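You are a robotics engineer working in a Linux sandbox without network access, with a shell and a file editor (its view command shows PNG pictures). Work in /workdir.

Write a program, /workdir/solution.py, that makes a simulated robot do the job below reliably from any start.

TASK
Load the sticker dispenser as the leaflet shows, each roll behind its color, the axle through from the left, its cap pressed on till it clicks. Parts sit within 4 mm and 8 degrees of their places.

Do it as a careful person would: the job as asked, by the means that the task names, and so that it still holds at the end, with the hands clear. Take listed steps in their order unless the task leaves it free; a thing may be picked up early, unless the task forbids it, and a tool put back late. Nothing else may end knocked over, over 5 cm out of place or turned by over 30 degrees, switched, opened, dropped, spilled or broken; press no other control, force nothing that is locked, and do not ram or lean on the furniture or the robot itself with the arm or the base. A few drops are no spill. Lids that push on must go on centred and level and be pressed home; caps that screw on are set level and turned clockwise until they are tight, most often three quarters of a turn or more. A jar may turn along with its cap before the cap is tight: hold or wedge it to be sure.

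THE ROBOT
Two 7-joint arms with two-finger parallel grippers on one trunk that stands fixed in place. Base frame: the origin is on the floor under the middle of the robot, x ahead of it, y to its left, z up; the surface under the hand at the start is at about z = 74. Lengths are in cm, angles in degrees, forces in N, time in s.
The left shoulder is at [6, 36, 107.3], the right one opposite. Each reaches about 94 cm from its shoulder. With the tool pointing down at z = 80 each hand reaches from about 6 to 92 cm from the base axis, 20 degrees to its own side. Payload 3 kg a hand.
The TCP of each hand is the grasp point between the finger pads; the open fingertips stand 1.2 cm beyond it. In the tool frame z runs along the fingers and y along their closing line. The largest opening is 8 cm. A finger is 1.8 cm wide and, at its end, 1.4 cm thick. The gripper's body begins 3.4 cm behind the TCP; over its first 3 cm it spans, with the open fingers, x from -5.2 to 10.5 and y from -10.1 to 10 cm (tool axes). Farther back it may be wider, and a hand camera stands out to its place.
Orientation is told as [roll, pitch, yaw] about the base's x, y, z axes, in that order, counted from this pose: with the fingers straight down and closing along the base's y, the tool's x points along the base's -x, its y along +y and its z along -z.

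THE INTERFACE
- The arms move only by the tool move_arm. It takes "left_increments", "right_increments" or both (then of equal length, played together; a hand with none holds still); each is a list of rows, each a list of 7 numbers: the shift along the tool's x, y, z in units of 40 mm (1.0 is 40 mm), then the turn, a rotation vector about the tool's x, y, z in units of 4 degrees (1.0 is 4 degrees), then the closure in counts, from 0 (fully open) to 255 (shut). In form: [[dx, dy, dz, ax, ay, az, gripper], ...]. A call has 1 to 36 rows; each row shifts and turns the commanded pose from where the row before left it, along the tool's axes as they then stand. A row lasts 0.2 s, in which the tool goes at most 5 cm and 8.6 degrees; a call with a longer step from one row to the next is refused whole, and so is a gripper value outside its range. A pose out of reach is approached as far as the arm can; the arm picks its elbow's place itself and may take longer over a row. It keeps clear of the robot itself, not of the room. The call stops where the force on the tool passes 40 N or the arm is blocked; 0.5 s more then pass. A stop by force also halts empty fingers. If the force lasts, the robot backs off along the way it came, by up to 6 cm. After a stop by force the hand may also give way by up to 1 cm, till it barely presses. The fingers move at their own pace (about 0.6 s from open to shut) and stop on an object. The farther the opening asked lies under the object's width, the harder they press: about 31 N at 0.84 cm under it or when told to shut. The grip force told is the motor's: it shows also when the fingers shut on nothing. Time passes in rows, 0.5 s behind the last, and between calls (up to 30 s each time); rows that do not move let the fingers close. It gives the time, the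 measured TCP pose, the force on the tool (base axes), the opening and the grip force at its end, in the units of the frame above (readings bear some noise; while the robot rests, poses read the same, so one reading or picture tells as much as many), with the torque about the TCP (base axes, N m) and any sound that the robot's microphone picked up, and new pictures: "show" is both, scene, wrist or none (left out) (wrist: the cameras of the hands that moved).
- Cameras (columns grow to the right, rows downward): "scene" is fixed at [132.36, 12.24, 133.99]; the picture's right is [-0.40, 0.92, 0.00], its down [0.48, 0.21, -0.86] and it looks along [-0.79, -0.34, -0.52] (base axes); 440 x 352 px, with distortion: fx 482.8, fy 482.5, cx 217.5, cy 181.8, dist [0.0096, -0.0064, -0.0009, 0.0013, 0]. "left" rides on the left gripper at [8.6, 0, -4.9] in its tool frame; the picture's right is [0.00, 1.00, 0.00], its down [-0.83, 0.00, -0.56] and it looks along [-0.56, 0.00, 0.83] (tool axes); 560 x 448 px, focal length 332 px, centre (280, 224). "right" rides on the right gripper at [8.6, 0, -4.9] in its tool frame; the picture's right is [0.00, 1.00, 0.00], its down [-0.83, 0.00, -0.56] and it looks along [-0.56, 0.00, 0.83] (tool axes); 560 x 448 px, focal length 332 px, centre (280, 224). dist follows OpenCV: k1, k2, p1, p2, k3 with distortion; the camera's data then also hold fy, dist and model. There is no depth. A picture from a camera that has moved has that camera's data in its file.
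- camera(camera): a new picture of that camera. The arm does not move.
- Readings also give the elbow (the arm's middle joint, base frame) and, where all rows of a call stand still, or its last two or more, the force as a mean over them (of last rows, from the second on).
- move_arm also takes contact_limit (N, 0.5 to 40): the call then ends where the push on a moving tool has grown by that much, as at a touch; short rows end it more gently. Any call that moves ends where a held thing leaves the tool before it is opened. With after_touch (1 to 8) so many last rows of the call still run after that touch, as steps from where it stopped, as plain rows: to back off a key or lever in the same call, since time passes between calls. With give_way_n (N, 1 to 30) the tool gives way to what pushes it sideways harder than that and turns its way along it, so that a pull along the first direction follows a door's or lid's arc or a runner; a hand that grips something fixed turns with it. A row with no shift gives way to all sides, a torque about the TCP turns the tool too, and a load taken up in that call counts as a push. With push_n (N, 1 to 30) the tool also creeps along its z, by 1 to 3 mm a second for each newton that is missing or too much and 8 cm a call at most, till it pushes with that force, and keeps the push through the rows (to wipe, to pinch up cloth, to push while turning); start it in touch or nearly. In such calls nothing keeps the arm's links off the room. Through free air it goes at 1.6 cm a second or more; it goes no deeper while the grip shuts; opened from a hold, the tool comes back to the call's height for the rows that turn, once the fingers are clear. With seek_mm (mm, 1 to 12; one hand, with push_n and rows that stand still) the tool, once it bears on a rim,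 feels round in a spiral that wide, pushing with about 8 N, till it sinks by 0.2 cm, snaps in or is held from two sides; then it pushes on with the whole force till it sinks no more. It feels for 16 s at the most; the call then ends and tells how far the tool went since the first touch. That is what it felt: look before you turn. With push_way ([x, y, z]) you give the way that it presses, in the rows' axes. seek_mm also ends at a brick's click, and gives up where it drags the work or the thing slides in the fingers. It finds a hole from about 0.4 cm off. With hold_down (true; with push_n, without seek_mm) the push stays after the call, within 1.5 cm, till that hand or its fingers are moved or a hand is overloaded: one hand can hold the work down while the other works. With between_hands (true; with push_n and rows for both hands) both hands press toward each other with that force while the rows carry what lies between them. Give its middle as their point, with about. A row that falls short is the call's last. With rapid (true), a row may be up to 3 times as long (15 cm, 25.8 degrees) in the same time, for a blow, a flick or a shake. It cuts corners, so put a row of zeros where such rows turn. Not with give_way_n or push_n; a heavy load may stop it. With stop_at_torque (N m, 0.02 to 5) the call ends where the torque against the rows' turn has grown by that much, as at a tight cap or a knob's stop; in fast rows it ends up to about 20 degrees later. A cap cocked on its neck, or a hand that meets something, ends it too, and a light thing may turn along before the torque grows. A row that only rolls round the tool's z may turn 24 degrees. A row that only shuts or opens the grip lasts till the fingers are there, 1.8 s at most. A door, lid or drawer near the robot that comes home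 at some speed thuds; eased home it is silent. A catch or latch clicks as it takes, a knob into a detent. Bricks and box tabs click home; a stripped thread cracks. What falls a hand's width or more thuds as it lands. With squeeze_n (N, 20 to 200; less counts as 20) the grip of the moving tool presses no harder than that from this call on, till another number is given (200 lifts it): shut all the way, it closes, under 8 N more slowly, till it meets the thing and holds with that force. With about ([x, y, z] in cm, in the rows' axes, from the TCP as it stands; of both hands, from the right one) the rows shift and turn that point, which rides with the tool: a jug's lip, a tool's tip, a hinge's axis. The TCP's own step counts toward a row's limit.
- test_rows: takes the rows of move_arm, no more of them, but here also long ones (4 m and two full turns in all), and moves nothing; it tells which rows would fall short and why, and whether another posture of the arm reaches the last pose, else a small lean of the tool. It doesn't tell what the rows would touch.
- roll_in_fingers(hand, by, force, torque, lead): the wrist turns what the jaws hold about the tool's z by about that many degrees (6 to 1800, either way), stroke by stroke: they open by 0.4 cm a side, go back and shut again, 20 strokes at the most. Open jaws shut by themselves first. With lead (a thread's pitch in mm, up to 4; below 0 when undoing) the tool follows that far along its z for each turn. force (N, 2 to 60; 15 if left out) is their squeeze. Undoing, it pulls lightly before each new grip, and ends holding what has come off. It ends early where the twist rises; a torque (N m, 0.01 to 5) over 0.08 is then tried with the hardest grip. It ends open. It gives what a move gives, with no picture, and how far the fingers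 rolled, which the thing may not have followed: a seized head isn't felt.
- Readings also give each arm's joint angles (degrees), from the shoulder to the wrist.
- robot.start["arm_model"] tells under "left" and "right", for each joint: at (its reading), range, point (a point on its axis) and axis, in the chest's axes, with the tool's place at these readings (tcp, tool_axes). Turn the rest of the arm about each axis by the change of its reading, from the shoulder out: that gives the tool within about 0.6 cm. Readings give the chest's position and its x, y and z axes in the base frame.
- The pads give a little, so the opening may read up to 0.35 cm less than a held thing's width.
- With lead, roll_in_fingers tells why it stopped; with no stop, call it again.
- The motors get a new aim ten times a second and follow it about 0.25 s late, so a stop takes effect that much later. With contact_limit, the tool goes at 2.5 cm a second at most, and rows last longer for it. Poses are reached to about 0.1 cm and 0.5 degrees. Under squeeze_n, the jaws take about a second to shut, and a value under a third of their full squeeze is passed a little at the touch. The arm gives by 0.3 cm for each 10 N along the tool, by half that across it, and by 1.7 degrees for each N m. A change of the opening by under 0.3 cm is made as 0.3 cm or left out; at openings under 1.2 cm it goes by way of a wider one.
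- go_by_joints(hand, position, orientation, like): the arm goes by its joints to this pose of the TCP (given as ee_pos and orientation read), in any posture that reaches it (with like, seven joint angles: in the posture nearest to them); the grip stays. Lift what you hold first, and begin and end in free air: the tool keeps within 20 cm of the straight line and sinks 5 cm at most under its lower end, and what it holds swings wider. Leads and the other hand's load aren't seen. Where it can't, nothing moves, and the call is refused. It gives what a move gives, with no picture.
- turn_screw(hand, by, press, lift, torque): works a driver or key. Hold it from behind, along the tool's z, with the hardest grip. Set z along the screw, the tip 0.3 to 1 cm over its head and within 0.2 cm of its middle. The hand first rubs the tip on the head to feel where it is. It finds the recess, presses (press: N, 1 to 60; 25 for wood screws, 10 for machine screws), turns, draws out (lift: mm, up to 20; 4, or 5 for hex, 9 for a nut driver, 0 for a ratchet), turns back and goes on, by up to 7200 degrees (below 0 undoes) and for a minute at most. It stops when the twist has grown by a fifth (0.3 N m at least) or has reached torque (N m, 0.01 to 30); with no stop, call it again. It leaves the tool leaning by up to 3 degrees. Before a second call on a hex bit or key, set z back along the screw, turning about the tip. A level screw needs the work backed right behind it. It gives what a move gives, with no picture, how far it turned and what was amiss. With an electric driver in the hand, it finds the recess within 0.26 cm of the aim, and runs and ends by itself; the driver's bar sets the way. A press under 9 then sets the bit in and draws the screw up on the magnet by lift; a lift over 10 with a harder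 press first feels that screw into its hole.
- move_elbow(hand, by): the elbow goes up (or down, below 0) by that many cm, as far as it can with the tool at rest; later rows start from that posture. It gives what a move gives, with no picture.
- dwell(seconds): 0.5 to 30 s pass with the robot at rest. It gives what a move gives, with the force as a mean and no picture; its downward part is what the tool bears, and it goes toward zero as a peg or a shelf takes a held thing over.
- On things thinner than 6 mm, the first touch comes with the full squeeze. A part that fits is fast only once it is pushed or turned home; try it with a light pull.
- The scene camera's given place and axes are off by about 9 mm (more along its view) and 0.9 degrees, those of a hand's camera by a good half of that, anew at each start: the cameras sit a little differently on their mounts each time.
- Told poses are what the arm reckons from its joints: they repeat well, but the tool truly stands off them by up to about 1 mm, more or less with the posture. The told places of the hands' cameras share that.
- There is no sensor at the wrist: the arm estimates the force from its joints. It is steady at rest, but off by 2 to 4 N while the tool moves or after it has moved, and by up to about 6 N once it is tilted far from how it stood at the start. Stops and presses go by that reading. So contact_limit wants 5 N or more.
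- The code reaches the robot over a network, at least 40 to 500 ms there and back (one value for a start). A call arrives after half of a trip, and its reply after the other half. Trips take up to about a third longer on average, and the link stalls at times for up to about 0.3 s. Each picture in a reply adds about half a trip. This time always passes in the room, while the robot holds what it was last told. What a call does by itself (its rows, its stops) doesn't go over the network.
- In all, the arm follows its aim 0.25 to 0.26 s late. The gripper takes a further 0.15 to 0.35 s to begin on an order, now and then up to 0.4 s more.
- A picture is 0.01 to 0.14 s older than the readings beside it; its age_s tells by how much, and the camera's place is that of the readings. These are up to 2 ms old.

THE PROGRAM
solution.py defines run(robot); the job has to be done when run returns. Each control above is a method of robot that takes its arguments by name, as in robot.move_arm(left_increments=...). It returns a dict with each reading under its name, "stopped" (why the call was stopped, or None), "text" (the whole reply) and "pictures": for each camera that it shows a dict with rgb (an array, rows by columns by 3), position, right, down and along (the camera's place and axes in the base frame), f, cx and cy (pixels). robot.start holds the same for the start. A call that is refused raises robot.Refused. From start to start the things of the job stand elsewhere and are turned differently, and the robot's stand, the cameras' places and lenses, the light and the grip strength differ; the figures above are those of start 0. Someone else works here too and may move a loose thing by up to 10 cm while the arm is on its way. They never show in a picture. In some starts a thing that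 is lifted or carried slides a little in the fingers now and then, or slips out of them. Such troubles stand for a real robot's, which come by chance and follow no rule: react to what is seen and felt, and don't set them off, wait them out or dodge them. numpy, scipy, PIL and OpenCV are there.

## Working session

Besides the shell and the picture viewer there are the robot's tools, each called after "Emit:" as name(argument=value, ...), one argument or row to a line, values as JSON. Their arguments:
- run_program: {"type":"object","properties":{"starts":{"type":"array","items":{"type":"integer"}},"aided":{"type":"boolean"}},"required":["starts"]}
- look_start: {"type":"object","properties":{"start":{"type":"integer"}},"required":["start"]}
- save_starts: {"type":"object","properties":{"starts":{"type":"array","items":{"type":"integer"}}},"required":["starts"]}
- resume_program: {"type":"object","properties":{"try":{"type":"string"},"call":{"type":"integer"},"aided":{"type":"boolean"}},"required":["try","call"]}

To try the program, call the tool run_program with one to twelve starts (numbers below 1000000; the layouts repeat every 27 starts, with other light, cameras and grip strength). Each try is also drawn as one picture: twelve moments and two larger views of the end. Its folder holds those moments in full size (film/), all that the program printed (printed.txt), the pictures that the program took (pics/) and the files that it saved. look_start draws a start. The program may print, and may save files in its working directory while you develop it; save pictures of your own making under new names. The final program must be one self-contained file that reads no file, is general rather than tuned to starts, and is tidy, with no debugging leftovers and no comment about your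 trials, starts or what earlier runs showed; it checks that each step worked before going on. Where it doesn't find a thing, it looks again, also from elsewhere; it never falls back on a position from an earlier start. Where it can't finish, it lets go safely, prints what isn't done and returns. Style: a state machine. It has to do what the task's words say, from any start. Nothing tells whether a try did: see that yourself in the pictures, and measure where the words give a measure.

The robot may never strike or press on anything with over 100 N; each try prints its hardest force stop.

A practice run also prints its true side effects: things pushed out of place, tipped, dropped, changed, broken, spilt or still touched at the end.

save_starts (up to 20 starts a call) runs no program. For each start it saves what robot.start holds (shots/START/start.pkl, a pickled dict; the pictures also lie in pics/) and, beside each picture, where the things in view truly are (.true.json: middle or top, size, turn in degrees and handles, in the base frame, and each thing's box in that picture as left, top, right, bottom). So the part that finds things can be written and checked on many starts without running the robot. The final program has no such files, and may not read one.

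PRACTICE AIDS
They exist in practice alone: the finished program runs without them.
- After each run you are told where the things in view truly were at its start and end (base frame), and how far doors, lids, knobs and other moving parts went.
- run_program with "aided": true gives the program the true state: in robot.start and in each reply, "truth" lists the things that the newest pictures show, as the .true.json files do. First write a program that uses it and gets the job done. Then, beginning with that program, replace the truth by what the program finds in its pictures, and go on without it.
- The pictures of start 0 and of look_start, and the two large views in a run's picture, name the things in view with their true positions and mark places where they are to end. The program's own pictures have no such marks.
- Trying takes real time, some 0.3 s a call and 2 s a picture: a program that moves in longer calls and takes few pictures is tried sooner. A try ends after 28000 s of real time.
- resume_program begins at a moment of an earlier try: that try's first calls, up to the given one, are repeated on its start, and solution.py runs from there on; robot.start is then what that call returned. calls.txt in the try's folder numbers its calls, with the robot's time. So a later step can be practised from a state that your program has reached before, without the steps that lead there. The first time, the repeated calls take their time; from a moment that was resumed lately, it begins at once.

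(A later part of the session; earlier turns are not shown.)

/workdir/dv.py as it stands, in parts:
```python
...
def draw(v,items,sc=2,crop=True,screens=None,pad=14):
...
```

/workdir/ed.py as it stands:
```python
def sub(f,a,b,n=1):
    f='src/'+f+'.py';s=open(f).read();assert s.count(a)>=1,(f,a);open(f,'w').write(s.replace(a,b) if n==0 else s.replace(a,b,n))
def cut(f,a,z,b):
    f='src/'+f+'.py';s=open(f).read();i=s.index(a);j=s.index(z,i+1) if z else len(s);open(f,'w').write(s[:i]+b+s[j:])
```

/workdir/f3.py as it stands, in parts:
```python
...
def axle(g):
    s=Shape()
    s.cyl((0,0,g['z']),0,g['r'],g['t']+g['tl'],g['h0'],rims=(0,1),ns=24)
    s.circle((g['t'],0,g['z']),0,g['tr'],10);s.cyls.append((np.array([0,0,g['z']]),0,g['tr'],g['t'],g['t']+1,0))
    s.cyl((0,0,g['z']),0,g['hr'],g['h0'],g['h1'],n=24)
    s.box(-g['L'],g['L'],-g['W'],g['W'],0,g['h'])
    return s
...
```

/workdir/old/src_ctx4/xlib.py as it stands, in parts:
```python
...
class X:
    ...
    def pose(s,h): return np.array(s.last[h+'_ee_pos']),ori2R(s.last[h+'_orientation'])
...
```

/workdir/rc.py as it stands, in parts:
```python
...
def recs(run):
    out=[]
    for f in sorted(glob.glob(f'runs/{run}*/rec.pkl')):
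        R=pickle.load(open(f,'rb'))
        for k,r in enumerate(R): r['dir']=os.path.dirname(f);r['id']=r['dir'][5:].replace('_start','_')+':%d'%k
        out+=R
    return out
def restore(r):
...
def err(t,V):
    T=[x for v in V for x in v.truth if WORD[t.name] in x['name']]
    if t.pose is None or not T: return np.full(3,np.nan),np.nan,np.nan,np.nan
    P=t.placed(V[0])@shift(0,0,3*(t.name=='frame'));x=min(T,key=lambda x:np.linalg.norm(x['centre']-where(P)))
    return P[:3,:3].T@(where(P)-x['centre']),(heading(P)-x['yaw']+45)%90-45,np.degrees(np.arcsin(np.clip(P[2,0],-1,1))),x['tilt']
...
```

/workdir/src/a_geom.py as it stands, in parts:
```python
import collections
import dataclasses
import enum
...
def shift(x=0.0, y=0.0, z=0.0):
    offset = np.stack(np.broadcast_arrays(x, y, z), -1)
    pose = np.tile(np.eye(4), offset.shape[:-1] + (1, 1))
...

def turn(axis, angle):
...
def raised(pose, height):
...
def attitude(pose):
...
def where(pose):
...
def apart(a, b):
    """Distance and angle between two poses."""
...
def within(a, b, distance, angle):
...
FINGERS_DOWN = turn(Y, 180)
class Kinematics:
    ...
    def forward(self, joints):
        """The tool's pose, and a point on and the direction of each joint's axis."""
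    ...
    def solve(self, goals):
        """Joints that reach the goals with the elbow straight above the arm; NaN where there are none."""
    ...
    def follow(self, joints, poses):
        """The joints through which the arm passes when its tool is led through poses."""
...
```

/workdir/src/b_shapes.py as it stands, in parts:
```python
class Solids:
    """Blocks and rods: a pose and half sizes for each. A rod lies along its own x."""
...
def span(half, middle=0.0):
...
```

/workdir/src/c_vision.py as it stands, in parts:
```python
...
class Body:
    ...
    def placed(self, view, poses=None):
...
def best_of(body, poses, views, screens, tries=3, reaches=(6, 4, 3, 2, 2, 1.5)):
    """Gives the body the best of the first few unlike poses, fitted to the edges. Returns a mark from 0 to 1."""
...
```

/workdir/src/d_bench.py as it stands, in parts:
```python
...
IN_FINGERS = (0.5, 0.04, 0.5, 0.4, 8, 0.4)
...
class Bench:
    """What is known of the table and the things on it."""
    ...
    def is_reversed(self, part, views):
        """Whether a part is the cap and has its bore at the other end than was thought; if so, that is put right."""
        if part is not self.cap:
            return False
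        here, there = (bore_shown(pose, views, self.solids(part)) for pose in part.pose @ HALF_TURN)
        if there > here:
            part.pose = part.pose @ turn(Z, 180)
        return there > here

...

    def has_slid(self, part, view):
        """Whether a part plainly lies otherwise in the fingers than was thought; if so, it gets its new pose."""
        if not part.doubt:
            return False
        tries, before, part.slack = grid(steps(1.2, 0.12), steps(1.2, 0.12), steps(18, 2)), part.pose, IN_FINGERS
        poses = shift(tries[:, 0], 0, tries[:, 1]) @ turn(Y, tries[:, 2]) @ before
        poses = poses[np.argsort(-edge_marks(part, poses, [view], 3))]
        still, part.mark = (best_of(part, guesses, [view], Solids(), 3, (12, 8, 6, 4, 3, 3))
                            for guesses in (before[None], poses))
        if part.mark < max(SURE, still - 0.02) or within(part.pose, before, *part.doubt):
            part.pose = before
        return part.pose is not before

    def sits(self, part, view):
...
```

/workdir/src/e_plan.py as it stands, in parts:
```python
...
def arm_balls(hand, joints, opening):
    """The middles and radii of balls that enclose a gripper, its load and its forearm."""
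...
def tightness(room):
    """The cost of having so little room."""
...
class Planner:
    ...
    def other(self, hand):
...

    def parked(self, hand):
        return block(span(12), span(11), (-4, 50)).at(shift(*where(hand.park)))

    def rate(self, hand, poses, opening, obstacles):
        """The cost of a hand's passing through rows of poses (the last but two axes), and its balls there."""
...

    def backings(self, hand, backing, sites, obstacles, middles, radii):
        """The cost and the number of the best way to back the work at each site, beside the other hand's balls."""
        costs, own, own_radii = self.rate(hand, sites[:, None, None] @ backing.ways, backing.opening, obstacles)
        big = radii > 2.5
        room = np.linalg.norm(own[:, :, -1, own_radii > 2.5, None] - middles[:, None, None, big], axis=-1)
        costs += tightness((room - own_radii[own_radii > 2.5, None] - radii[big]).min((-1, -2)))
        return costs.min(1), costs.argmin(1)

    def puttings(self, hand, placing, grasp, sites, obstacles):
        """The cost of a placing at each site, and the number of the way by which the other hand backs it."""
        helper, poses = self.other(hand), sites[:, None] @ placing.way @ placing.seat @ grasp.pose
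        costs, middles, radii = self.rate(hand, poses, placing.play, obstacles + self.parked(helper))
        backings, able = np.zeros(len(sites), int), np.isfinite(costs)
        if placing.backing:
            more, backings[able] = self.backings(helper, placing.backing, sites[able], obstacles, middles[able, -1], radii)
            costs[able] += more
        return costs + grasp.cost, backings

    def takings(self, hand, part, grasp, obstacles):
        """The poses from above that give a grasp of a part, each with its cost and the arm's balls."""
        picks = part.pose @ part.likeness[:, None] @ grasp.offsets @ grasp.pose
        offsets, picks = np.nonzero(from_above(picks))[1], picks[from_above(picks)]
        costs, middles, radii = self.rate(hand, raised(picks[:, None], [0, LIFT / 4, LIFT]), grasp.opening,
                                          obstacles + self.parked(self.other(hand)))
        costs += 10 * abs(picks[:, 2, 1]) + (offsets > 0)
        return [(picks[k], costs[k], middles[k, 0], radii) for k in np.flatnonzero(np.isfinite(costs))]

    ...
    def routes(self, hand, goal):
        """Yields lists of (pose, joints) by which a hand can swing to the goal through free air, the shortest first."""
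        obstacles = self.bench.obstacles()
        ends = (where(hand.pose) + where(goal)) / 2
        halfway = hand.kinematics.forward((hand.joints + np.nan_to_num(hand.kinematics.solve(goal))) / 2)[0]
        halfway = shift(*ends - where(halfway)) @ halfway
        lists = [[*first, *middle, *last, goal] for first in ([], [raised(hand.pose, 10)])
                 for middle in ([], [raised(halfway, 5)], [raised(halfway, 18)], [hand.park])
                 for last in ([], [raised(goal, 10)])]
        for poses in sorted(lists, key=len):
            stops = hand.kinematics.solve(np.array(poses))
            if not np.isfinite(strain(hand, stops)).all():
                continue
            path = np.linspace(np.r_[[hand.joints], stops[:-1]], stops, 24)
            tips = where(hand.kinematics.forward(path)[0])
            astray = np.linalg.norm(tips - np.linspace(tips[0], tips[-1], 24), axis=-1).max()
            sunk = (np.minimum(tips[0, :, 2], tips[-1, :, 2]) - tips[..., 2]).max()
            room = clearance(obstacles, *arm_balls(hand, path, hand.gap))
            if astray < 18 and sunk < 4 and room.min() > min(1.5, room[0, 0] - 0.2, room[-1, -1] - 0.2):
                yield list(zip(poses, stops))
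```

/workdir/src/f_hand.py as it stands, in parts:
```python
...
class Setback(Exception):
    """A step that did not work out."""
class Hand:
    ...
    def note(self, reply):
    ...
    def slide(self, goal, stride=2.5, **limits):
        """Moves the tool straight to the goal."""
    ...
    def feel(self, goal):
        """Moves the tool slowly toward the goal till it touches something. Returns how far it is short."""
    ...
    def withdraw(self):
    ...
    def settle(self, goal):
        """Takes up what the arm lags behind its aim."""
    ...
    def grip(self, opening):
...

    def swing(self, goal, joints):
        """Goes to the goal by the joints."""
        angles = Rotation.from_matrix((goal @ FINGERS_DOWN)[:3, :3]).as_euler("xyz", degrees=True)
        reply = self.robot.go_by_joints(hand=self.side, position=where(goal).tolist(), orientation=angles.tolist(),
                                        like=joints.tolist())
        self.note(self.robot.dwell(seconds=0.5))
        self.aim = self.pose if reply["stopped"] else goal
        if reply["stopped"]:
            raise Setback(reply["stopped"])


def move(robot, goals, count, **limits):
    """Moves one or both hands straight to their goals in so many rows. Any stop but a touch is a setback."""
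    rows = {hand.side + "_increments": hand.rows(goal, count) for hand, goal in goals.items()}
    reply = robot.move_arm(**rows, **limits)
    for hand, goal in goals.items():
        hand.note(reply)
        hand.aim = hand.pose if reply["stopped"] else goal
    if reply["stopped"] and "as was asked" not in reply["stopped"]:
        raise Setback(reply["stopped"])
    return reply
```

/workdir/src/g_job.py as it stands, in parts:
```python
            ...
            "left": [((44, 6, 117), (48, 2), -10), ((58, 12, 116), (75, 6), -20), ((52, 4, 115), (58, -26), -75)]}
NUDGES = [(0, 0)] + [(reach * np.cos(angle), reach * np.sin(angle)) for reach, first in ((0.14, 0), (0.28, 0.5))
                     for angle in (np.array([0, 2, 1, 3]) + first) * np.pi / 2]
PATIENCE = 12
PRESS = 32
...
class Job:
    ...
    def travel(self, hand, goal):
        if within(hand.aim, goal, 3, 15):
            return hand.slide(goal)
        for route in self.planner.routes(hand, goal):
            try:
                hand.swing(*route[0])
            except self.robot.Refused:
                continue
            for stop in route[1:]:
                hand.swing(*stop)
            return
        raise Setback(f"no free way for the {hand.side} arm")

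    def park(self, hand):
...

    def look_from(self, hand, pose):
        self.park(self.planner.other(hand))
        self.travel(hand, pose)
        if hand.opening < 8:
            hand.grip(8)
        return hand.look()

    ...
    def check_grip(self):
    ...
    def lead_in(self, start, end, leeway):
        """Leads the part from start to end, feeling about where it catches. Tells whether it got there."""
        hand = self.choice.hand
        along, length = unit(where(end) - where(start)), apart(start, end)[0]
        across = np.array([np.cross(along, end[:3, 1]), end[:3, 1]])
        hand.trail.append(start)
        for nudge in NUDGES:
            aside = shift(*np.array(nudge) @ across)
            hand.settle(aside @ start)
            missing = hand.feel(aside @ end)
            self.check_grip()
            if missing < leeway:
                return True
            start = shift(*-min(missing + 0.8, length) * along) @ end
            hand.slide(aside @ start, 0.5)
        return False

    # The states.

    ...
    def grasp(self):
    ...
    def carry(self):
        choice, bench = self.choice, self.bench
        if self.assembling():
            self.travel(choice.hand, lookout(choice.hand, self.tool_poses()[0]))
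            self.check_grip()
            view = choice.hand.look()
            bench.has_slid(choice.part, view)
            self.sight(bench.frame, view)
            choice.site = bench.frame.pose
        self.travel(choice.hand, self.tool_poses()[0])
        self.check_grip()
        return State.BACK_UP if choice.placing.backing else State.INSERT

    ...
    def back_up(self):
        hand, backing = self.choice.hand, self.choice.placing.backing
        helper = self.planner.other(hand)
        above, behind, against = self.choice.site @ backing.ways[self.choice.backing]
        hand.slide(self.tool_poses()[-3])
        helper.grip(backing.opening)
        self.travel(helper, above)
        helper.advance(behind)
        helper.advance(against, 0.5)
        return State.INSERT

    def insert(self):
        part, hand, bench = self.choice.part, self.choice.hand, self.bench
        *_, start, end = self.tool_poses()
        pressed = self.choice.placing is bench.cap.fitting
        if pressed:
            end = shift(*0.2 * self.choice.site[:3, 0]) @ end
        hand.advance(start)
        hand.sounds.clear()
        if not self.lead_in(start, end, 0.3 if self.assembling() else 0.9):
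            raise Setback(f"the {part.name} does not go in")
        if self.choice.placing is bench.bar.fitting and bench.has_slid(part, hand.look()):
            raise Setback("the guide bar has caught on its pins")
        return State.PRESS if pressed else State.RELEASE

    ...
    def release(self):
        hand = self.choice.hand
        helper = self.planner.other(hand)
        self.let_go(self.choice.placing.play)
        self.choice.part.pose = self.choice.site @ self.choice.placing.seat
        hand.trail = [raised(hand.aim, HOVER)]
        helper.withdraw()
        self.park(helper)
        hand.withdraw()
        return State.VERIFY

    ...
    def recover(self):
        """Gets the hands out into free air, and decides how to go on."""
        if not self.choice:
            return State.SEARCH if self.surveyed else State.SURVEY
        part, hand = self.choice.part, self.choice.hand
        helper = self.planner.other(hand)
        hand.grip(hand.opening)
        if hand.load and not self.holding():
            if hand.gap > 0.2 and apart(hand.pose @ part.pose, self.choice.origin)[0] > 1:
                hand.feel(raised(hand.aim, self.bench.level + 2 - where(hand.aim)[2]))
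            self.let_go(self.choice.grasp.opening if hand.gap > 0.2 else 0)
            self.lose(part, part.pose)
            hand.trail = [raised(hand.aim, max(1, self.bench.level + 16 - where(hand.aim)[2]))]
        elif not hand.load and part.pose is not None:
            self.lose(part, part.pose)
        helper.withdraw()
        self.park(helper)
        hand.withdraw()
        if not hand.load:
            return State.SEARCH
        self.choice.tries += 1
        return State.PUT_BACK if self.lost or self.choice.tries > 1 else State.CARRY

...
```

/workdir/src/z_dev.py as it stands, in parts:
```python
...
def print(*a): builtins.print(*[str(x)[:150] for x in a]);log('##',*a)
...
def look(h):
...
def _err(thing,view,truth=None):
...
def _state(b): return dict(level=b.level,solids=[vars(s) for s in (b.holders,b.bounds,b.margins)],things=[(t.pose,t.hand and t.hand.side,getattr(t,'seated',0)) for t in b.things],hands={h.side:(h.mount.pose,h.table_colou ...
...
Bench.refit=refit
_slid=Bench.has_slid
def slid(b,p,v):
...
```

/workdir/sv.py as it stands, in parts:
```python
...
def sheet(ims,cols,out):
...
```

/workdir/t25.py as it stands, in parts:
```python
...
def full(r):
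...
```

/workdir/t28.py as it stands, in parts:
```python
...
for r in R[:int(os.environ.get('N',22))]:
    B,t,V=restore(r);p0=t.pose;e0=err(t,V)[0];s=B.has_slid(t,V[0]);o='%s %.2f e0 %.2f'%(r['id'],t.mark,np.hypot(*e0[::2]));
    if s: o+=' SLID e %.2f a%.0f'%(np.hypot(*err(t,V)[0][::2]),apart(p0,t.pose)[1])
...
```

```bash
cd /workdir && cat > t29.py <<'E'
from rc import *
ims=[]
for r in recs('023')+recs('025')+recs('022'):
    if r['state']!='carry' or r['name']!='frame': continue
    try: B,t,V=restore(r)
    except Exception as e: continue
    a=B.axle
    if not a.hand: continue
    T=[x for x in V[0].truth if 'dispenser axle' in x['name']][0]
    e0=err(a,V);p0=a.pose;a.slack=(0.3,0.04,0.05,0.4,8,1);a.home=p0
    tip=lambda:where(a.placed(V[0])@shift(7.5))
    t0=tip();m=best_of(a,p0[None],V,Solids(),1,(12,8,6,4,3,3));e1=err(a,V)
    print(r['id'],'%.2f'%m,e0[0],'yaw %.1f'%e0[1],T['tilt'],'->',e1[0],'%.1f %.1f'%e1[1:3],'tipmove',a.placed(V[0])[:3,:3].T@(tip()-t0))
    if '158' in r['id'] or '140' in r['id']: ims.append(draw(V[0],[(a.shape,a.placed(V[0]),Solids())],sc=1,crop=False))
print(T)
sheet(ims[:9],3,'v/a.png')
E
python t29.py
```

```text
023_140:36 0.32 [0.01 0.02 1.25] yaw 8.8 98 -> [-0.09  0.01  1.25] 8.8 0.1 tipmove [-0.11 -0.    0.02]
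023_140:37 0.30 [0.05 0.02 1.36] yaw 11.1 99 -> [-0.15  0.01  1.36] 11.0 -0.3 tipmove [-0.2  -0.01 -0.04]
023_140:42 0.33 [-0.15  0.1   0.37] yaw 1.7 90 -> [0.17 0.09 0.35] 1.7 2.5 tipmove [ 0.31 -0.02  0.31]
023_140:43 0.30 [-0.11  0.    0.9 ] yaw 10.4 94 -> [ 0.26 -0.01  0.87] 10.6 3.3 tipmove [0.33 0.01 0.4 ]
023_140:48 0.09 [1.5  0.03 0.34] yaw 8.6 87 -> [ 1.56 -0.    0.3 ] 9.4 1.4 tipmove [0.06 0.1  0.18]
023_140:53 0.27 [0.01 0.03 0.01] yaw -3.6 91 -> [-0.37  0.02 -0.01] -3.0 -2.5 tipmove [-0.37  0.08 -0.37]
023_146:33 0.32 [-0.1   0.02 -0.11] yaw -0.2 90 -> [-0.63  0.02 -0.13] -0.3 -2.9 tipmove [-0.53 -0.01 -0.4 ]
023_147:37 0.65 [ 0.14 -0.19 -0.05] yaw -3.4 88 -> [ 0.04 -0.1  -0.05] -2.7 0.2 tipmove [-0.1   0.19  0.03]
025_149:28 0.50 [-0.15  0.3  -0.19] yaw -1.0 90 -> [-0.31  0.23 -0.18] -1.5 0.4 tipmove [-0.15 -0.14  0.07]
025_150:28 0.53 [-0.19  0.15 -0.1 ] yaw 2.0 90 -> [-0.29  0.05 -0.06] 1.5 1.1 tipmove [-0.1  -0.16  0.2 ]
025_151:28 0.59 [-0.11  0.16 -0.1 ] yaw 0.3 90 -> [-0.13  0.13 -0.12] 0.0 -0.1 tipmove [-0.02 -0.07 -0.06]
025_152:28 0.39 [ 0.22 -0.26  0.41] yaw -21.2 94 -> [ 0.67 -0.24  0.39] -21.1 2.1 tipmove [0.44 0.03 0.26]
025_153:30 0.39 [ 0.19 -0.17 -0.14] yaw -0.9 90 -> [ 0.42 -0.16 -0.15] -0.9 0.4 tipmove [0.23 0.   0.05]
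025_154:32 0.62 [0.14 0.06 0.01] yaw 1.3 90 -> [-0.11  0.02 -0.05] 0.9 1.3 tipmove [-0.25 -0.09  0.1 ]
025_155:28 0.41 [-0.02  0.05  0.01] yaw -0.9 90 -> [0.24 0.06 0.  ] -0.9 0.4 tipmove [0.26 0.01 0.02]
025_156:28 0.52 [ 0.07  0.03 -0.05] yaw 2.0 90 -> [-0.15  0.05 -0.03] 2.0 1.4 tipmove [-0.22  0.03  0.19]
025_157:28 0.52 [ 0.07 -0.07 -0.03] yaw 0.4 90 -> [ 0.23 -0.03  0.05] 0.7 -1.1 tipmove [ 0.16  0.09 -0.07]
025_158:30 0.51 [-0.11  0.23  0.16] yaw -15.7 93 -> [-0.29  0.19  0.09] -16.1 -0.7 tipmove [-0.18 -0.1  -0.15]
025_158:31 0.59 [-0.05  0.13  0.06] yaw -9.6 92 -> [-0.27  0.19  0.01] -9.3 -1.1 tipmove [-0.21  0.1  -0.21]
025_158:36 0.61 [-0.16  0.25 -0.23] yaw -1.4 90 -> [-0.27  0.2  -0.22] -1.9 0.4 tipmove [-0.11 -0.11  0.05]
025_159:28 0.55 [ 0.01 -0.19 -0.01] yaw -0.6 90 -> [-0.02 -0.08  0.01] 0.3 0.0 tipmove [-0.03  0.22 -0.01]
025_160:28 0.65 [-0.05 -0.12 -0.03] yaw -4.7 91 -> [-0.21 -0.04 -0.06] -4.0 0.6 tipmove [-0.16  0.17  0.06]
022_140:36 0.42 [ 0.03 -0.02  0.09] yaw -0.1 90 -> [ 0.16 -0.02  0.09] -0.4 0.4 tipmove [ 0.13 -0.03  0.06]
022_143:32 0.59 [-0.1   0.33 -0.2 ] yaw 1.7 90 -> [-0.27  0.23 -0.19] 0.8 0.9 tipmove [-0.16 -0.21  0.11]
{'name': 'dispenser axle', 'centre': [58.1, -18.9, 88.5], 'size': [2.2, 2.2, 15.3], 'yaw': 73.0, 'tilt': 90, 'foot_top_z': [87.2, 89.8]}
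```

View /workdir/v/a.png

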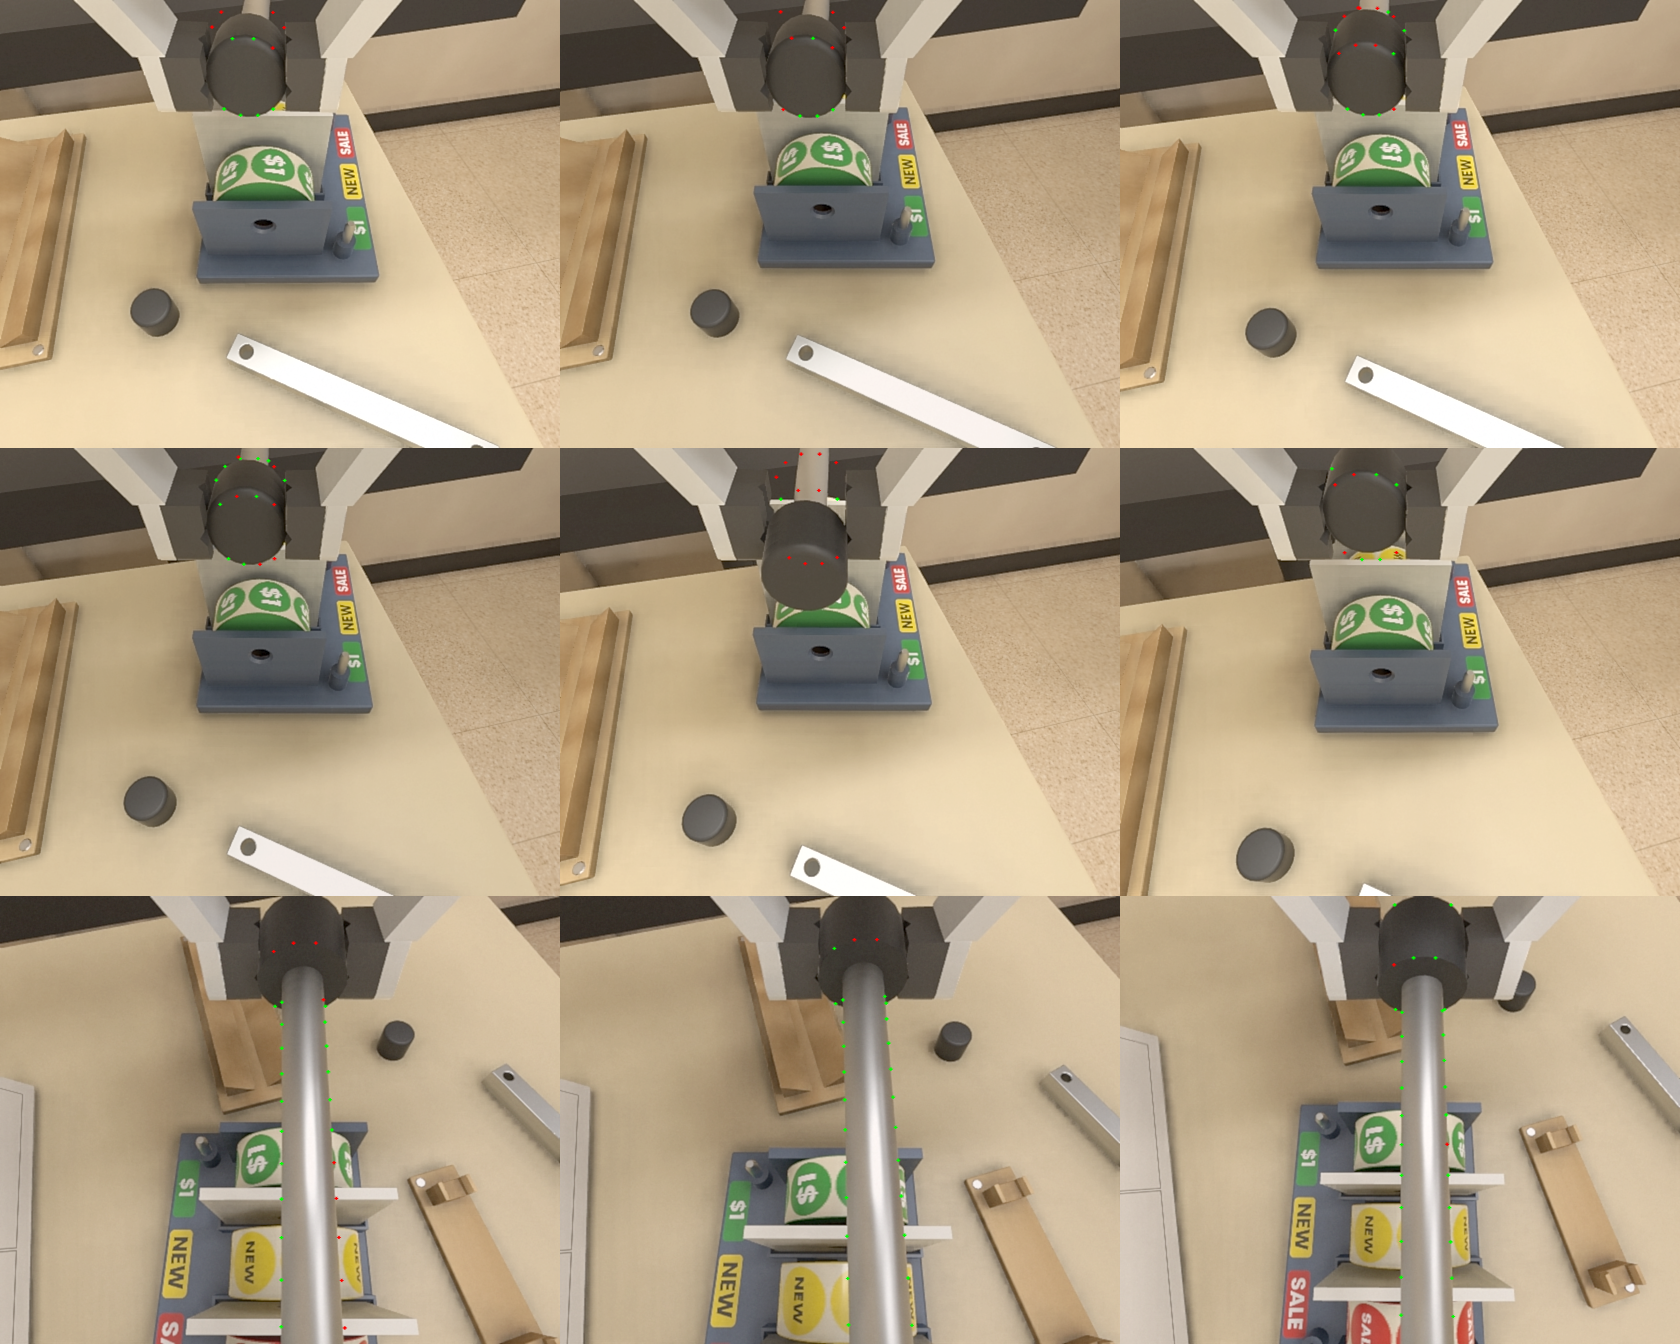

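```bash
cd /workdir && cat > t26.py <<'E'
from t25 import *
R=recs('025_start155');r=R[28];B,t,V,hs,PL=full(r)
jl=np.array([64.7, 21.3, 1.7, 135.7, -84.3, 37.0, -37.2]);jr=np.array([34.4, 24.6, 0.2, 135.9, -1.6, 19.4, -144.0])
b,rb=arm_balls(hs[0],jr,3)
for dz in (-3,0,1.5,6):
    j=hs[1].kinematics.solve(raised(hs[1].kinematics.forward(jl)[0],dz));a,ra=arm_balls(hs[1],j,3)
    D=np.linalg.norm(a[:,None]-b,axis=-1)-ra[:,None]-rb;k=np.unravel_index(D.argmin(),D.shape);print(dz,D.min(),ra[k[0]],rb[k[1]],a[k[0]],b[k[1]],D[ra>2.5][:,rb>2.5].min())
E
python t26.py; grep -n "follow" src/*.py
```

```text
-3 0.9493492183286634 3.4 8.5 [33.51 -7.54 89.25] [ 39.96 -12.57  99.15] 0.9493492183286634
0 -1.1922098027739576 3.4 8.5 [33.51 -7.54 92.25] [ 39.96 -12.57  99.15] -1.1922098027739576
1.5 -2.0927440792833227 3.4 8.5 [33.51 -7.54 93.75] [ 39.96 -12.57  99.15] -2.0927440792833227
6 -3.668428943738151 3.4 8.5 [33.51 -7.54 98.25] [ 39.96 -12.57  99.15] -3.668428943738151
src/a_geom.py:156:    def follow(self, joints, poses):
```

```bash
cd /workdir && python - <<'E'
from ed import *
cut('a_geom','\n    def follow(self','','')
cut('e_plan','    def backings(','    def takings(','''    def backings(self, hand, backing, sites, obstacles, middles, radii):
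        """The cost and the number of the best way to back the work at each site, beside the other hand's balls."""
        costs, own, own_radii = self.rate(hand, sites[:, None, None] @ backing.ways, backing.opening, obstacles)
        own, others = own[..., own_radii > 2.5, None, :], middles[:, None, :, None][..., radii > 2.5, :]
        needed = np.add.outer(own_radii[own_radii > 2.5], radii[radii > 2.5])
        costs += tightness(np.min([(np.linalg.norm(own[:, :, k] - others[:, :, m], axis=-1) - needed).min((-1, -2))
                                   for k, m in ((-1, -3), (-1, -1), (0, -1))], 0))
        return costs.min(1), costs.argmin(1)

    def puttings(self, hand, placing, grasp, sites, obstacles):
        """The cost of a placing at each site, and the number of the way by which the other hand backs it."""
        helper, poses = self.other(hand), sites[:, None] @ placing.way @ placing.seat @ grasp.pose
        costs, middles, radii = self.rate(hand, poses, placing.play, obstacles + self.parked(helper))
        backings, able = np.zeros(len(sites), int), np.isfinite(costs)
        if placing.backing:
            more, backings[able] = self.backings(helper, placing.backing, sites[able], obstacles, middles[able], radii)
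            costs[able] += more
        return costs + grasp.cost, backings

''')
sub('e_plan','room.min() > min(1.5, room[0, 0] - 0.2, room[-1, -1] - 0.2):','room.min() > np.clip(min(room[0, 0], room[-1, -1]) - 0.2, -0.2, 1.5):')
cut('f_hand','    def swing(','        self.note(self.robot.dwell','''    def swing(self, goal, joints, splits=2):
        """Goes to the goal by the joints, in shorter stages if the robot finds the way too long."""
        angles = Rotation.from_matrix((goal @ FINGERS_DOWN)[:3, :3]).as_euler("xyz", degrees=True)
        try:
            reply = self.robot.go_by_joints(hand=self.side, position=where(goal).tolist(),
                                            orientation=angles.tolist(), like=joints.tolist())
        except self.robot.Refused:
            if not splits:
                raise
            halfway = (self.joints + joints) / 2
            self.swing(self.kinematics.forward(halfway)[0], halfway, splits - 1)
            return self.swing(goal, joints, splits - 1)
''')
cut('f_hand','''    for hand, goal in goals.items():
        hand.note''','','''    unreached = "out of reach" in reply["text"]
    for hand, goal in goals.items():
        hand.note(reply)
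        hand.aim = hand.pose if reply["stopped"] or unreached else goal
    if reply["stopped"] and "as was asked" not in reply["stopped"]:
        raise Setback(reply["stopped"])
    if unreached and not all(within(hand.pose, goal, 0.5, 3) for hand, goal in goals.items()):
        raise Setback("a pose is out of reach")
''')
E
grep -n "move(" src/*.py; grep -c "" src/*.py
```

```text
src/f_hand.py:45:        move(self.robot, {self: goal}, int(np.clip(np.ceil(max(distance / stride, angle / 5)), 1, 36)), **limits)
src/f_hand.py:94:def move(robot, goals, count, **limits):
src/g_job.py:237:            move(self.robot, {hand: shift(*-by * onward) @ hand.aim, helper: shift(*helper_by * onward) @ helper.aim}, 1)
src/a_geom.py:154
src/b_shapes.py:227
src/c_vision.py:295
src/d_bench.py:335
src/e_plan.py:267
src/f_hand.py:105
src/g_job.py:344
src/z_dev.py:88
```

```bash
cd /workdir && python - <<'E'
from ed import *
cut('g_job','''            try:
                hand.swing(*route[0])''','    def park','''            with contextlib.suppress(self.robot.Refused):
                for stop in route:
                    hand.swing(*stop)
                return
        hand.feel(raised(hand.aim, 5))
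        raise Setback(f"there is no free way for the {hand.side} arm")

''')
sub('a_geom','import dataclasses','import contextlib\nimport dataclasses')
sub('g_job','''    def look_from(''','''    def get_clear(self):
        """Takes both hands out from among the things."""
        helper = self.planner.other(self.choice.hand)
        try:
            helper.withdraw()
            self.park(helper)
        finally:
            self.choice.hand.withdraw()

    def look_from(''')
sub('g_job','''        helper.withdraw()
        self.park(helper)
        hand.withdraw()
''','''        self.get_clear()
''',0)
sub('g_job','''        hand = self.choice.hand
        helper = self.planner.other(hand)
        self.let_go''','''        hand = self.choice.hand
        self.let_go''')
sub('g_job','''        helper = self.planner.other(hand)
        hand.grip(hand.opening)''','''        hand.grip(hand.opening)''')
cut('g_job','NUDGES = ','PATIENCE','''# Where a part is tried when it catches: two offsets across its way, and the angle by which its leading end is raised.
NUDGES = [(reach * np.cos(angle), reach * np.sin(angle), 0) for reach, first in ((0.14, 0), (0.28, 0.5))
          for angle in (np.array([0, 2, 1, 3]) + first) * np.pi / 2]
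DROOPS = [(0, 0, angle) for angle in (2, 4, -2, 6, 8, -4)] + [(0, aside, angle) for angle in (0, 3) for aside in span(0.3)]
''')
cut('g_job','''        across = np.array([np.cross''','''        return False

    # The states''','''        across = np.array([np.cross(along, end[:3, 1]), end[:3, 1]])
        hand.trail.append(start)
        for *aside, angle in [(0, 0, 0)] + (DROOPS if self.choice.placing is self.bench.axle.fitting else NUDGES):
            def nudged(pose):
                return shift(*where(pose) + aside @ across) @ turn(np.cross(along, Z), angle) @ attitude(pose)

            hand.settle(nudged(start))
            missing = hand.feel(nudged(end))
            self.check_grip()
            if missing < leeway:
                return True
            start = shift(*-min(missing + 0.8, length) * along) @ end
            hand.slide(nudged(start), 0.5)
''')
sub('g_job','''        if self.choice.placing is bench.bar.fitting and bench.has_slid(part, hand.look()):
            raise Setback("the guide bar has caught on its pins")
''','''        if self.choice.placing is bench.bar.fitting:
            before = part.pose
            bench.regauge(part, hand.look())
            if not within(before, part.pose, 0.5, 4):
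                raise Setback("the guide bar has caught on its pins")
''')
sub('g_job','bench.has_slid(choice.part, view)','bench.regauge(choice.part, view)')
sub('d_bench','''    def has_slid(self, part, view):
        """Whether a part plainly lies otherwise in the fingers than was thought; if so, it gets its new pose."""
        if not part.doubt:
            return False
''','''    def regauge(self, part, view):
        """Gives a held part a new pose if it plainly lies otherwise in the fingers than was thought."""
        if not part.doubt:
            return
''')
sub('d_bench','''        return part.pose is not before
''','')
cut('z_dev','_slid=Bench','DROPS=','''_slid=Bench.regauge
def slid(b,p,v):
    st=_state(b);p0=p.pose;e0=_err(p,v);p.mark=0;_slid(b,p,v)
    log('HELD',len(REC),LAST['state'][:4],p.name,'%.2f'%p.mark,e0);REC.append(dict(st,name=p.name,views=[v.raw],result=p.pose,mark=p.mark,slack=IN_FINGERS))
    if p.pose is not p0: log('## SLID',p.name,'%.2f %.0f'%apart(p0,p.pose),_err(p,v),'PRIOR',e0)
Bench.regauge=slid
''')
E
sed -i 's/s=B.has_slid(t,V\[0\])/q=t.pose;B.regauge(t,V[0]);s=t.pose is not q/g' t28.py; export OMP_NUM_THREADS=1; (python t11.py $(seq 100 113) > /tmp/o1 & python t11.py $(seq 114 126) >/tmp/o2; wait; cat /tmp/o1 /tmp/o2)
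```

```text
100 5+3s 5.2 [ 66 -19] -7 -> [42  2] 90 r9:2.0 r0:0.0 r0:0.0 l1:0.1 l1:0.0 l1:0.0 r1:0.7 Tl[ 51 -21] l2:1.4 l3:0.2
101 8+3s 2.7 [ 55 -28] 31 -> [44 -6] 90 r0:0.2 r0:0.0 r0:0.0 l1:0.0 l1:0.0 l1:0.0 r1:0.7 Tr[ 54 -27] l2:0.7 r0:0.1
102 5+3s 2.5 [ 58 -20] 75 -> [ 58 -18] 165 r0:0.1 r0:0.0 r0:0.0 l0:0.0 l0:0.0 l1:0.0 r0:1.2 Tl[51  3] l1:0.5 r0:0.2
103 4+3s 5.4 [ 60 -24] 93 -> [38 -6] 105 r0:1.3 r0:0.0 r0:0.0 l1:0.1 l1:0.0 l1:0.3 r1:1.3 Tr[51  0] l2:1.8 r0:0.1
104 5+3s 2.7 [ 62 -20] -153 -> [ 58 -16] -15 r3:0.0 r4:0.0 r0:0.0 l0:0.0 l1:0.0 l1:0.0 l0:0.7 Tl[42 -3] r1:0.8 l0:0.2
105 5+3s 3.0 [ 56 -27] 87 -> [ 52 -24] 165 r0:0.2 r4:0.0 r4:0.0 l0:0.3 l1:0.0 l1:0.0 r1:1.1 Tr[36 -9] l1:0.4 r0:0.2
106 6+3s 2.0 [ 63 -20] -162 -> [48  0] 90 r0:0.0 r0:0.0 r0:0.0 l1:0.0 r0:0.4 l1:0.1 r1:0.4 Tl[60  3] l1:0.7 l3:0.3
107 2+2s 2.8 [81  5] -16 -> [60  4] -90 l1:1.0 l0:0.0 l0:0.0 r1:0.0 r1:0.0 r1:0.0 l1:0.6 Tl[ 69 -12] r1:0.6 r3:0.2
108 6+3s 3.8 [ 56 -26] 179 -> [46 -4] 90 r0:0.2 r0:0.0 r0:0.0 l1:0.0 l1:0.1 l1:0.0 r1:0.6 Tl[60 -3] l2:0.7 r1:1.6
109 6+2s 0.9 [ 61 -15] -8 -> [ 61 -15] -8 stay r0:0.0 r0:0.1 l0:0.0 r1:0.0 l0:0.0 l1:1.9 Tl[48 -3] r1:1.7 l0:0.2
110 4+3s 2.3 [ 60 -23] -7 -> [ 54 -20] -15 r0:0.0 r0:0.0 r0:0.0 l0:0.0 l0:0.0 l1:0.0 l0:0.8 Tl[48  0] r0:0.7 r3:0.2
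111 5+3s 4.7 [ 63 -25] -168 -> [ 56 -22] -30 r3:0.0 r0:0.0 r0:0.0 l0:0.0 l0:0.0 l1:0.8 l3:2.0 Tl[39 -9] r1:0.6 r0:0.2
112 4+3s 4.2 [ 55 -35] -20 -> [ 46 -10] 90 r0:0.3 r0:0.0 r0:0.0 l1:0.0 l1:0.0 l1:0.0 r1:0.9 Tr[ 60 -12] l0:0.6 r1:1.5
113 5+3s 4.9 [ 62 -21] -113 -> [44  0] 90 r9:1.0 r0:0.0 r1:0.8 l1:0.1 r0:0.0 l1:0.4 r1:1.3 Tr[ 63 -18] l0:0.9 l3:0.2
114 7+3s 2.6 [ 63 -24] 26 -> [44 -4] 90 r0:0.1 r0:0.0 r0:0.0 l1:0.0 l1:0.0 l1:0.0 r1:0.6 Tr[54 -3] l2:0.9 l3:0.2
115 6+3s 2.5 [ 54 -23] 175 -> [ 54 -22] 165 r0:0.0 r4:0.0 r4:0.0 l1:0.1 l0:0.0 l0:0.0 r1:0.9 Tl[42 -6] l1:0.6 r0:0.2
116 5+3s 1.9 [ 56 -16] -92 -> [ 58 -18] -15 r3:0.0 r0:0.0 r0:0.0 l1:0.0 l0:0.0 l1:0.0 l1:0.7 Tl[36 -3] r1:0.9 l3:0.1
117 5+3s 5.9 [ 75 -26] -92 -> [38 -4] -90 r3:0.3 r4:0.0 r4:0.0 l0:0.0 l0:0.0 l0:0.0 l3:2.5 Tr[51 -3] r0:1.0 r5:1.6
118 4+3s 2.6 [ 65 -10] 101 -> [ 60 -12] -15 r0:0.0 l0:0.0 r0:0.0 l0:0.0 r0:0.0 l0:0.0 l1:1.6 Tl[39  0] r1:0.6 r0:0.2
119 4+3s 8.5 [ 70 -18] 4 -> [ 68 -16] -45 r0:0.0 r1:0.8 r3:1.4 l0:0.0 r1:0.0 r0:0.0 l3:4.5 Tl[63  6] r2:1.0 r0:0.1
120 4+3s 4.6 [ 78 -20] -13 -> [42  0] 90 r9:1.0 r1:0.9 r0:0.0 l1:0.0 r0:0.0 l1:0.1 r1:0.9 Tr[ 60 -18] l2:1.2 r0:0.2
121 7+3s 1.6 [ 58 -15] -2 -> [ 54 -18] -15 r0:0.0 r0:0.0 r0:0.0 l1:0.0 l1:0.0 l0:0.0 l1:0.6 Tl[48  6] r1:0.6 l0:0.2
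122 5+3s 2.2 [ 60 -22] 15 -> [ 56 -18] -15 r0:0.0 r0:0.0 r0:0.0 l0:0.0 l0:0.0 l0:0.0 l0:0.8 Tl[45  0] r1:0.7 l0:0.2
123 6+3s 2.4 [ 58 -23] -110 -> [ 54 -22] -30 r3:0.0 r0:0.0 r0:0.0 l0:0.0 l1:0.0 l0:0.0 l0:1.2 Tl[54  0] r1:0.6 l0:0.2
124 7+3s 2.3 [ 63 -17] -65 -> [ 58 -20] -15 r0:0.0 r0:0.0 r0:0.0 l0:0.0 l0:0.0 l1:0.0 l1:0.9 Tl[51  3] r1:1.0 l3:0.3
125 2+3s 4.6 [78 -5] 43 -> [46 -8] -60 r0:0.0 l0:0.0 l0:0.0 r1:0.1 r0:0.0 r0:0.5 l3:2.2 Tr[57 -3] r0:0.6 l0:0.2
126 4+3s 6.3 [ 69 -12] -143 -> [42  6] -90 r3:0.0 l1:0.8 l3:1.4 l0:0.1 r1:0.0 r1:0.1 l3:2.2 Tl[54  3] r2:0.9 r3:0.2
```

```bash
cd /workdir && for d in runs/02[0-5]*; do awk -v d=$(basename $d) '/PLANNED/{p=$2" "$3" "$4" "$5} /^[A-Z_]+$/{s=$1} /left the tool/&&!/##/{print d,p,s,$2,$5,$6,$7,$12,$13; w=1} /LOCATE/&&w{print "     ",substr($0,index($0,"err"),100);w=0}' $d/log.txt; done 2>/dev/null | cut -c1-140
```

```text
020_start113 cap left 3 [ CARRY go [49.34, -9.31, 87.6] g 0.0
      err [-0.01  0.05 -0.01] yaw 0.2 tilt -0.0/90 [ 49.17 -10.16  75.09] 0s
020_start131 red roll left 0 GRASP mo [39.33, -15.82, 85.28] g 2.95
      err [ 0.04  0.02 -0.03] yaw -0.1 tilt 0.0/90 [ 38.84 -15.78  77.67] 1s
020_start133 green roll left 1 GRASP mo [36.45, -15.49, 85.12] g 0.0
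      err [-0.   -0.01  0.02] yaw -0.2 tilt 0.0/90 [ 36.4  -15.31  77.72] 1s
020_start133 cap right turn 0 CARRY go [58.29, -1.71, 86.78] g 0.0
      err [0.02 0.07 0.01] yaw -42.2 tilt 90.0/180 [56.69 -1.27 75.02] 0s
023_start141 frame right 0 [ GRASP mo [62.47, -23.32, 84.98] g 0.19
      err [-0.05  0.    0.02] yaw -0.5 tilt -0.0/0 [ 62.85 -24.62  74.02]
023_start142 frame left 0 [ GRASP mo [54.74, -24.68, 83.6] g 0.0
      err [ 0.03 -0.04  0.13] yaw 0.0 tilt -0.0/0 [ 55.18 -23.36  74.13]
023_start142 left plate right 4 GRASP mo [71.17, -12.3, 88.55] g 5.2
      err [ 0.06 -0.   -0.09] yaw -0.5 tilt 79.2/79 [ 68.13 -12.58  77.17]
023_start142 left plate right turn[] CARRY go [75.08, -27.1, 87.1] g 3.38
      err [ 0.13 -0.06  0.02] yaw 0.1 tilt 90.0/90 [ 74.94 -27.16  74.33]
023_start142 left plate right turn[] CARRY go [74.98, -26.98, 82.39] g 3.16
      err [ 0.13  0.04 -0.03] yaw 9.0 tilt 90.0/90 [ 75.06 -26.53  74.33]
023_start142 left plate right 9 GRASP mo [77.84, -27.24, 81.66] g 1.84
      err [ 0.13 -0.03  0.01] yaw -32.5 tilt 90.0/90 [ 75.12 -26.48  74.33]
023_start142 left plate right 9 CARRY go [57.41, -24.35, 100.54] g 2.68
      err [-8.83 -0.24  7.91] yaw 4.8 tilt -40.0/90 [ 58.83 -12.47  77.9 ]
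023_start146 green roll left 0 CARRY go [43.12, -11.96, 90.09] g 1.82
      err [ 0.04 -0.02 -0.03] yaw 7.8 tilt -7.1/83 [ 43.44 -12.81  77.86]
023_start147 guide bar right 0 CARRY go [56.93, 2.07, 87.8] g 0.0
      err [-0.04 -0.15 -0.09] yaw -0.5 tilt -0.0/0 [57.8   2.21 74.61]
025_start152 guide bar right 3 GRASP mo [54.77, 6.2, 84.99] g 0.0
      LOCATE 38 guide bar 4 0.71 [0.66, 0.06, 0.71, 0.13, 0.15, [0.64, 0.49]] at [54.3   5.8  74.77] 20.7 
025_start154 red roll left 1 GRASP mo [33.65, -15.62, 83.83] g 0.0
      err [-0.14 -0.02 -0.15] yaw -0.3 tilt -0.7/90 [ 33.56 -15.29  77.69]
025_start154 red roll left 1 GRASP mo [33.72, -15.64, 85.57] g 0.0
      err [0.09 0.02 0.1 ] yaw 0.1 tilt 0.8/90 [ 33.81 -15.38  77.7 ]
025_start158 green roll left 0 GRASP mo [33.31, -16.0, 84.5] g 0.74
      err [-0.08  0.03 -0.08] yaw 0.2 tilt -0.0/90 [ 33.22 -15.87  77.72]
025_start158 cap right 1 [42.47 GRASP mo [42.44, -3.56, 87.74] g 0.0
      err [-0.03  0.    0.02] yaw 1.7 tilt 0.0/87 [44.58  4.22 75.12]
025_start158 guide bar right 0 GRASP mo [56.47, 1.95, 82.46] g 0.0
      err [-0.08  0.    0.02] yaw -0.5 tilt -0.0/0 [56.62  0.16 74.72]
025_start159 cap right turn[0] 0 CARRY go [36.88, -10.54, 87.33] g 0.0
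      err [-0.02  0.1   0.06] yaw -6.7 tilt 1.9/87 [ 31.9  -14.83  75.05]
```

```bash
cd /workdir && grep -h -i "setback\|lost\|slip" runs/01[6-9]*/printed.txt runs/022*/printed.txt | cut -c1-110 | sort | uniq -c | sort -rn | head -12; grep -B40 "left the tool" runs/01[6-9]*/log.txt 2>/dev/null | grep -E "PLANNED|left the tool" | cut -c1-130 | head -20; grep -A32 "PLANNED left plate right 4" runs/023_start142/log.txt | cut -c1-170 | head -20;grep -A32 "PLANNED left plate right  4" runs/023_start142/log.txt | cut -c1-170 | head -18
```

```text
     24 Setback in PLAN: there is no way to take the yellow roll
     11 Setback in CARRY: dropped
      6 Setback in SEARCH: the axle is not to be found
      5 Setback in PLAN: there is no way to take the axle
      3 Setback in VERIFY: the yellow roll does not sit right
      2 Setback in INSERT: the yellow roll does not go in
      2 Setback in INSERT: the axle does not go in
      2 Setback in GRASP: the right plate is not in the fingers
      2 Setback in GRASP: the right hand met something on its way
      2 Setback in GRASP: the left plate is not in the fingers
      2 Setback in CARRY: the dispenser is not where it was
      2 Setback in CARRY: no free way for the left arm
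runs/016_start113/log.txt-PLANNED right plate right  5 [ 84.61 -10.41  80.72] -> [ 62.11 -21.24  73.86] -113 0s
runs/016_start113/log.txt:  59 mo r 98.9 [84.5, -10.27, 92.68] F [-1.2, -1.5, -0.1] g 0.0 J  stopped in row 4 (right hand): the he
runs/017_start101/log.txt-PLANNED frame right  0 [ 54.8  -26.97  76.39] -> [42.   -6.   73.84] 180 11s
runs/017_start101/log.txt-PLANNED left plate right  4 [ 70.04 -16.21  80.69] -> [42.08 -5.95 73.93] 180 0s
runs/017_start101/log.txt:  54 mo r 107.1 [69.91, -16.15, 83.76] F [0.7, -0.4, -0.1] g 6.0 J  row 3 (right hand): the held thing l
runs/017_start101/log.txt-PLANNED green roll left  0 [ 29.24 -23.89  78.19] -> [42.11 -5.97 73.9 ] 180 0s
runs/017_start101/log.txt:  129 mo l 210.6 [29.46, -24.06, 89.96] F [-1.5, -1.5, -0.1] g 0.0 J  row 4 (left hand): the held thing 
runs/018_start113/log.txt-PLANNED left plate right  4 [ 80.07 -10.12  80.72] -> [48.04  1.98 73.92] -15 0s
runs/018_start113/log.txt-PLANNED right plate right  6 [ 84.55 -10.38  80.73] -> [48.09  1.97 73.89] -15 0s
runs/018_start113/log.txt:  78 mo r 133.0 [84.52, -10.4, 83.81] F [-0.2, -1.8, 0.7] g 6.01 J  row 3 (right hand): the held thing l
PLANNED left plate right  4 [ 71.07 -12.31  80.93] -> [ 54.43 -22.47  74.13] 170 0s
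APPROACH
  81 go r 163.1 [71.07, -12.27, 89.92] F [0.7, -1.5, -1.2] g 7.96 [20, 34, 1, 97, -3, 44, -154]  
TRACK 4 appr left plate  0.46 moved [-0.1  -0.02 -0.  ] [ 0.  -0.  -0.1] err [-0.07 -0.    0.13] yaw 0.5 tilt 0.0/0 
GRASP
  84 mo r 166.1 [71.15, -12.27, 89.89] F [0.4, -1.3, -0.9] g 7.96   
  85 mo r 167.1 [71.15, -12.27, 89.91] F [0.4, -1.3, -0.8] g 7.96   
  86 mo r 171.6 [71.22, -12.26, 80.93] F [-0.1, 0.4, -1.1] g 7.96   
  87 mo r 172.6 [71.17, -12.41, 80.91] F [0.8, 0.0, -1.1] g 7.96   
  88 mo r 173.7 [71.21, -12.26, 80.92] F [1.3, -0.2, -1.3] g 7.96   
  89 mo r 174.7 [71.1, -12.3, 80.92] F [0.9, 0.9, -1.8] g 7.96   
  90 mo r 176.7 [71.11, -12.29, 80.94] F [0.8, 0.8, -1.5] g 7.0   
  91 mo r 178.5 [71.17, -12.3, 88.55] F [-0.9, -0.3, -2.0] g 5.2  row 6 (right hand): the held thing left the tool 
## Setback in GRASP: stopped in row 6 (right hand): the held thing left the tool
RECOVER
  92 mo r 179.5 [71.19, -12.3, 88.55] F [-0.1, -0.5, -0.9] g 0.0   
  93 mo r 180.5 [71.19, -12.29, 88.54] F [-0.1, -0.5, -0.9] g 0.0   
  94 mo r 181.7 [71.18, -12.3, 90.14] F [-0.4, 0.2, -2.9] g 0.0   
```

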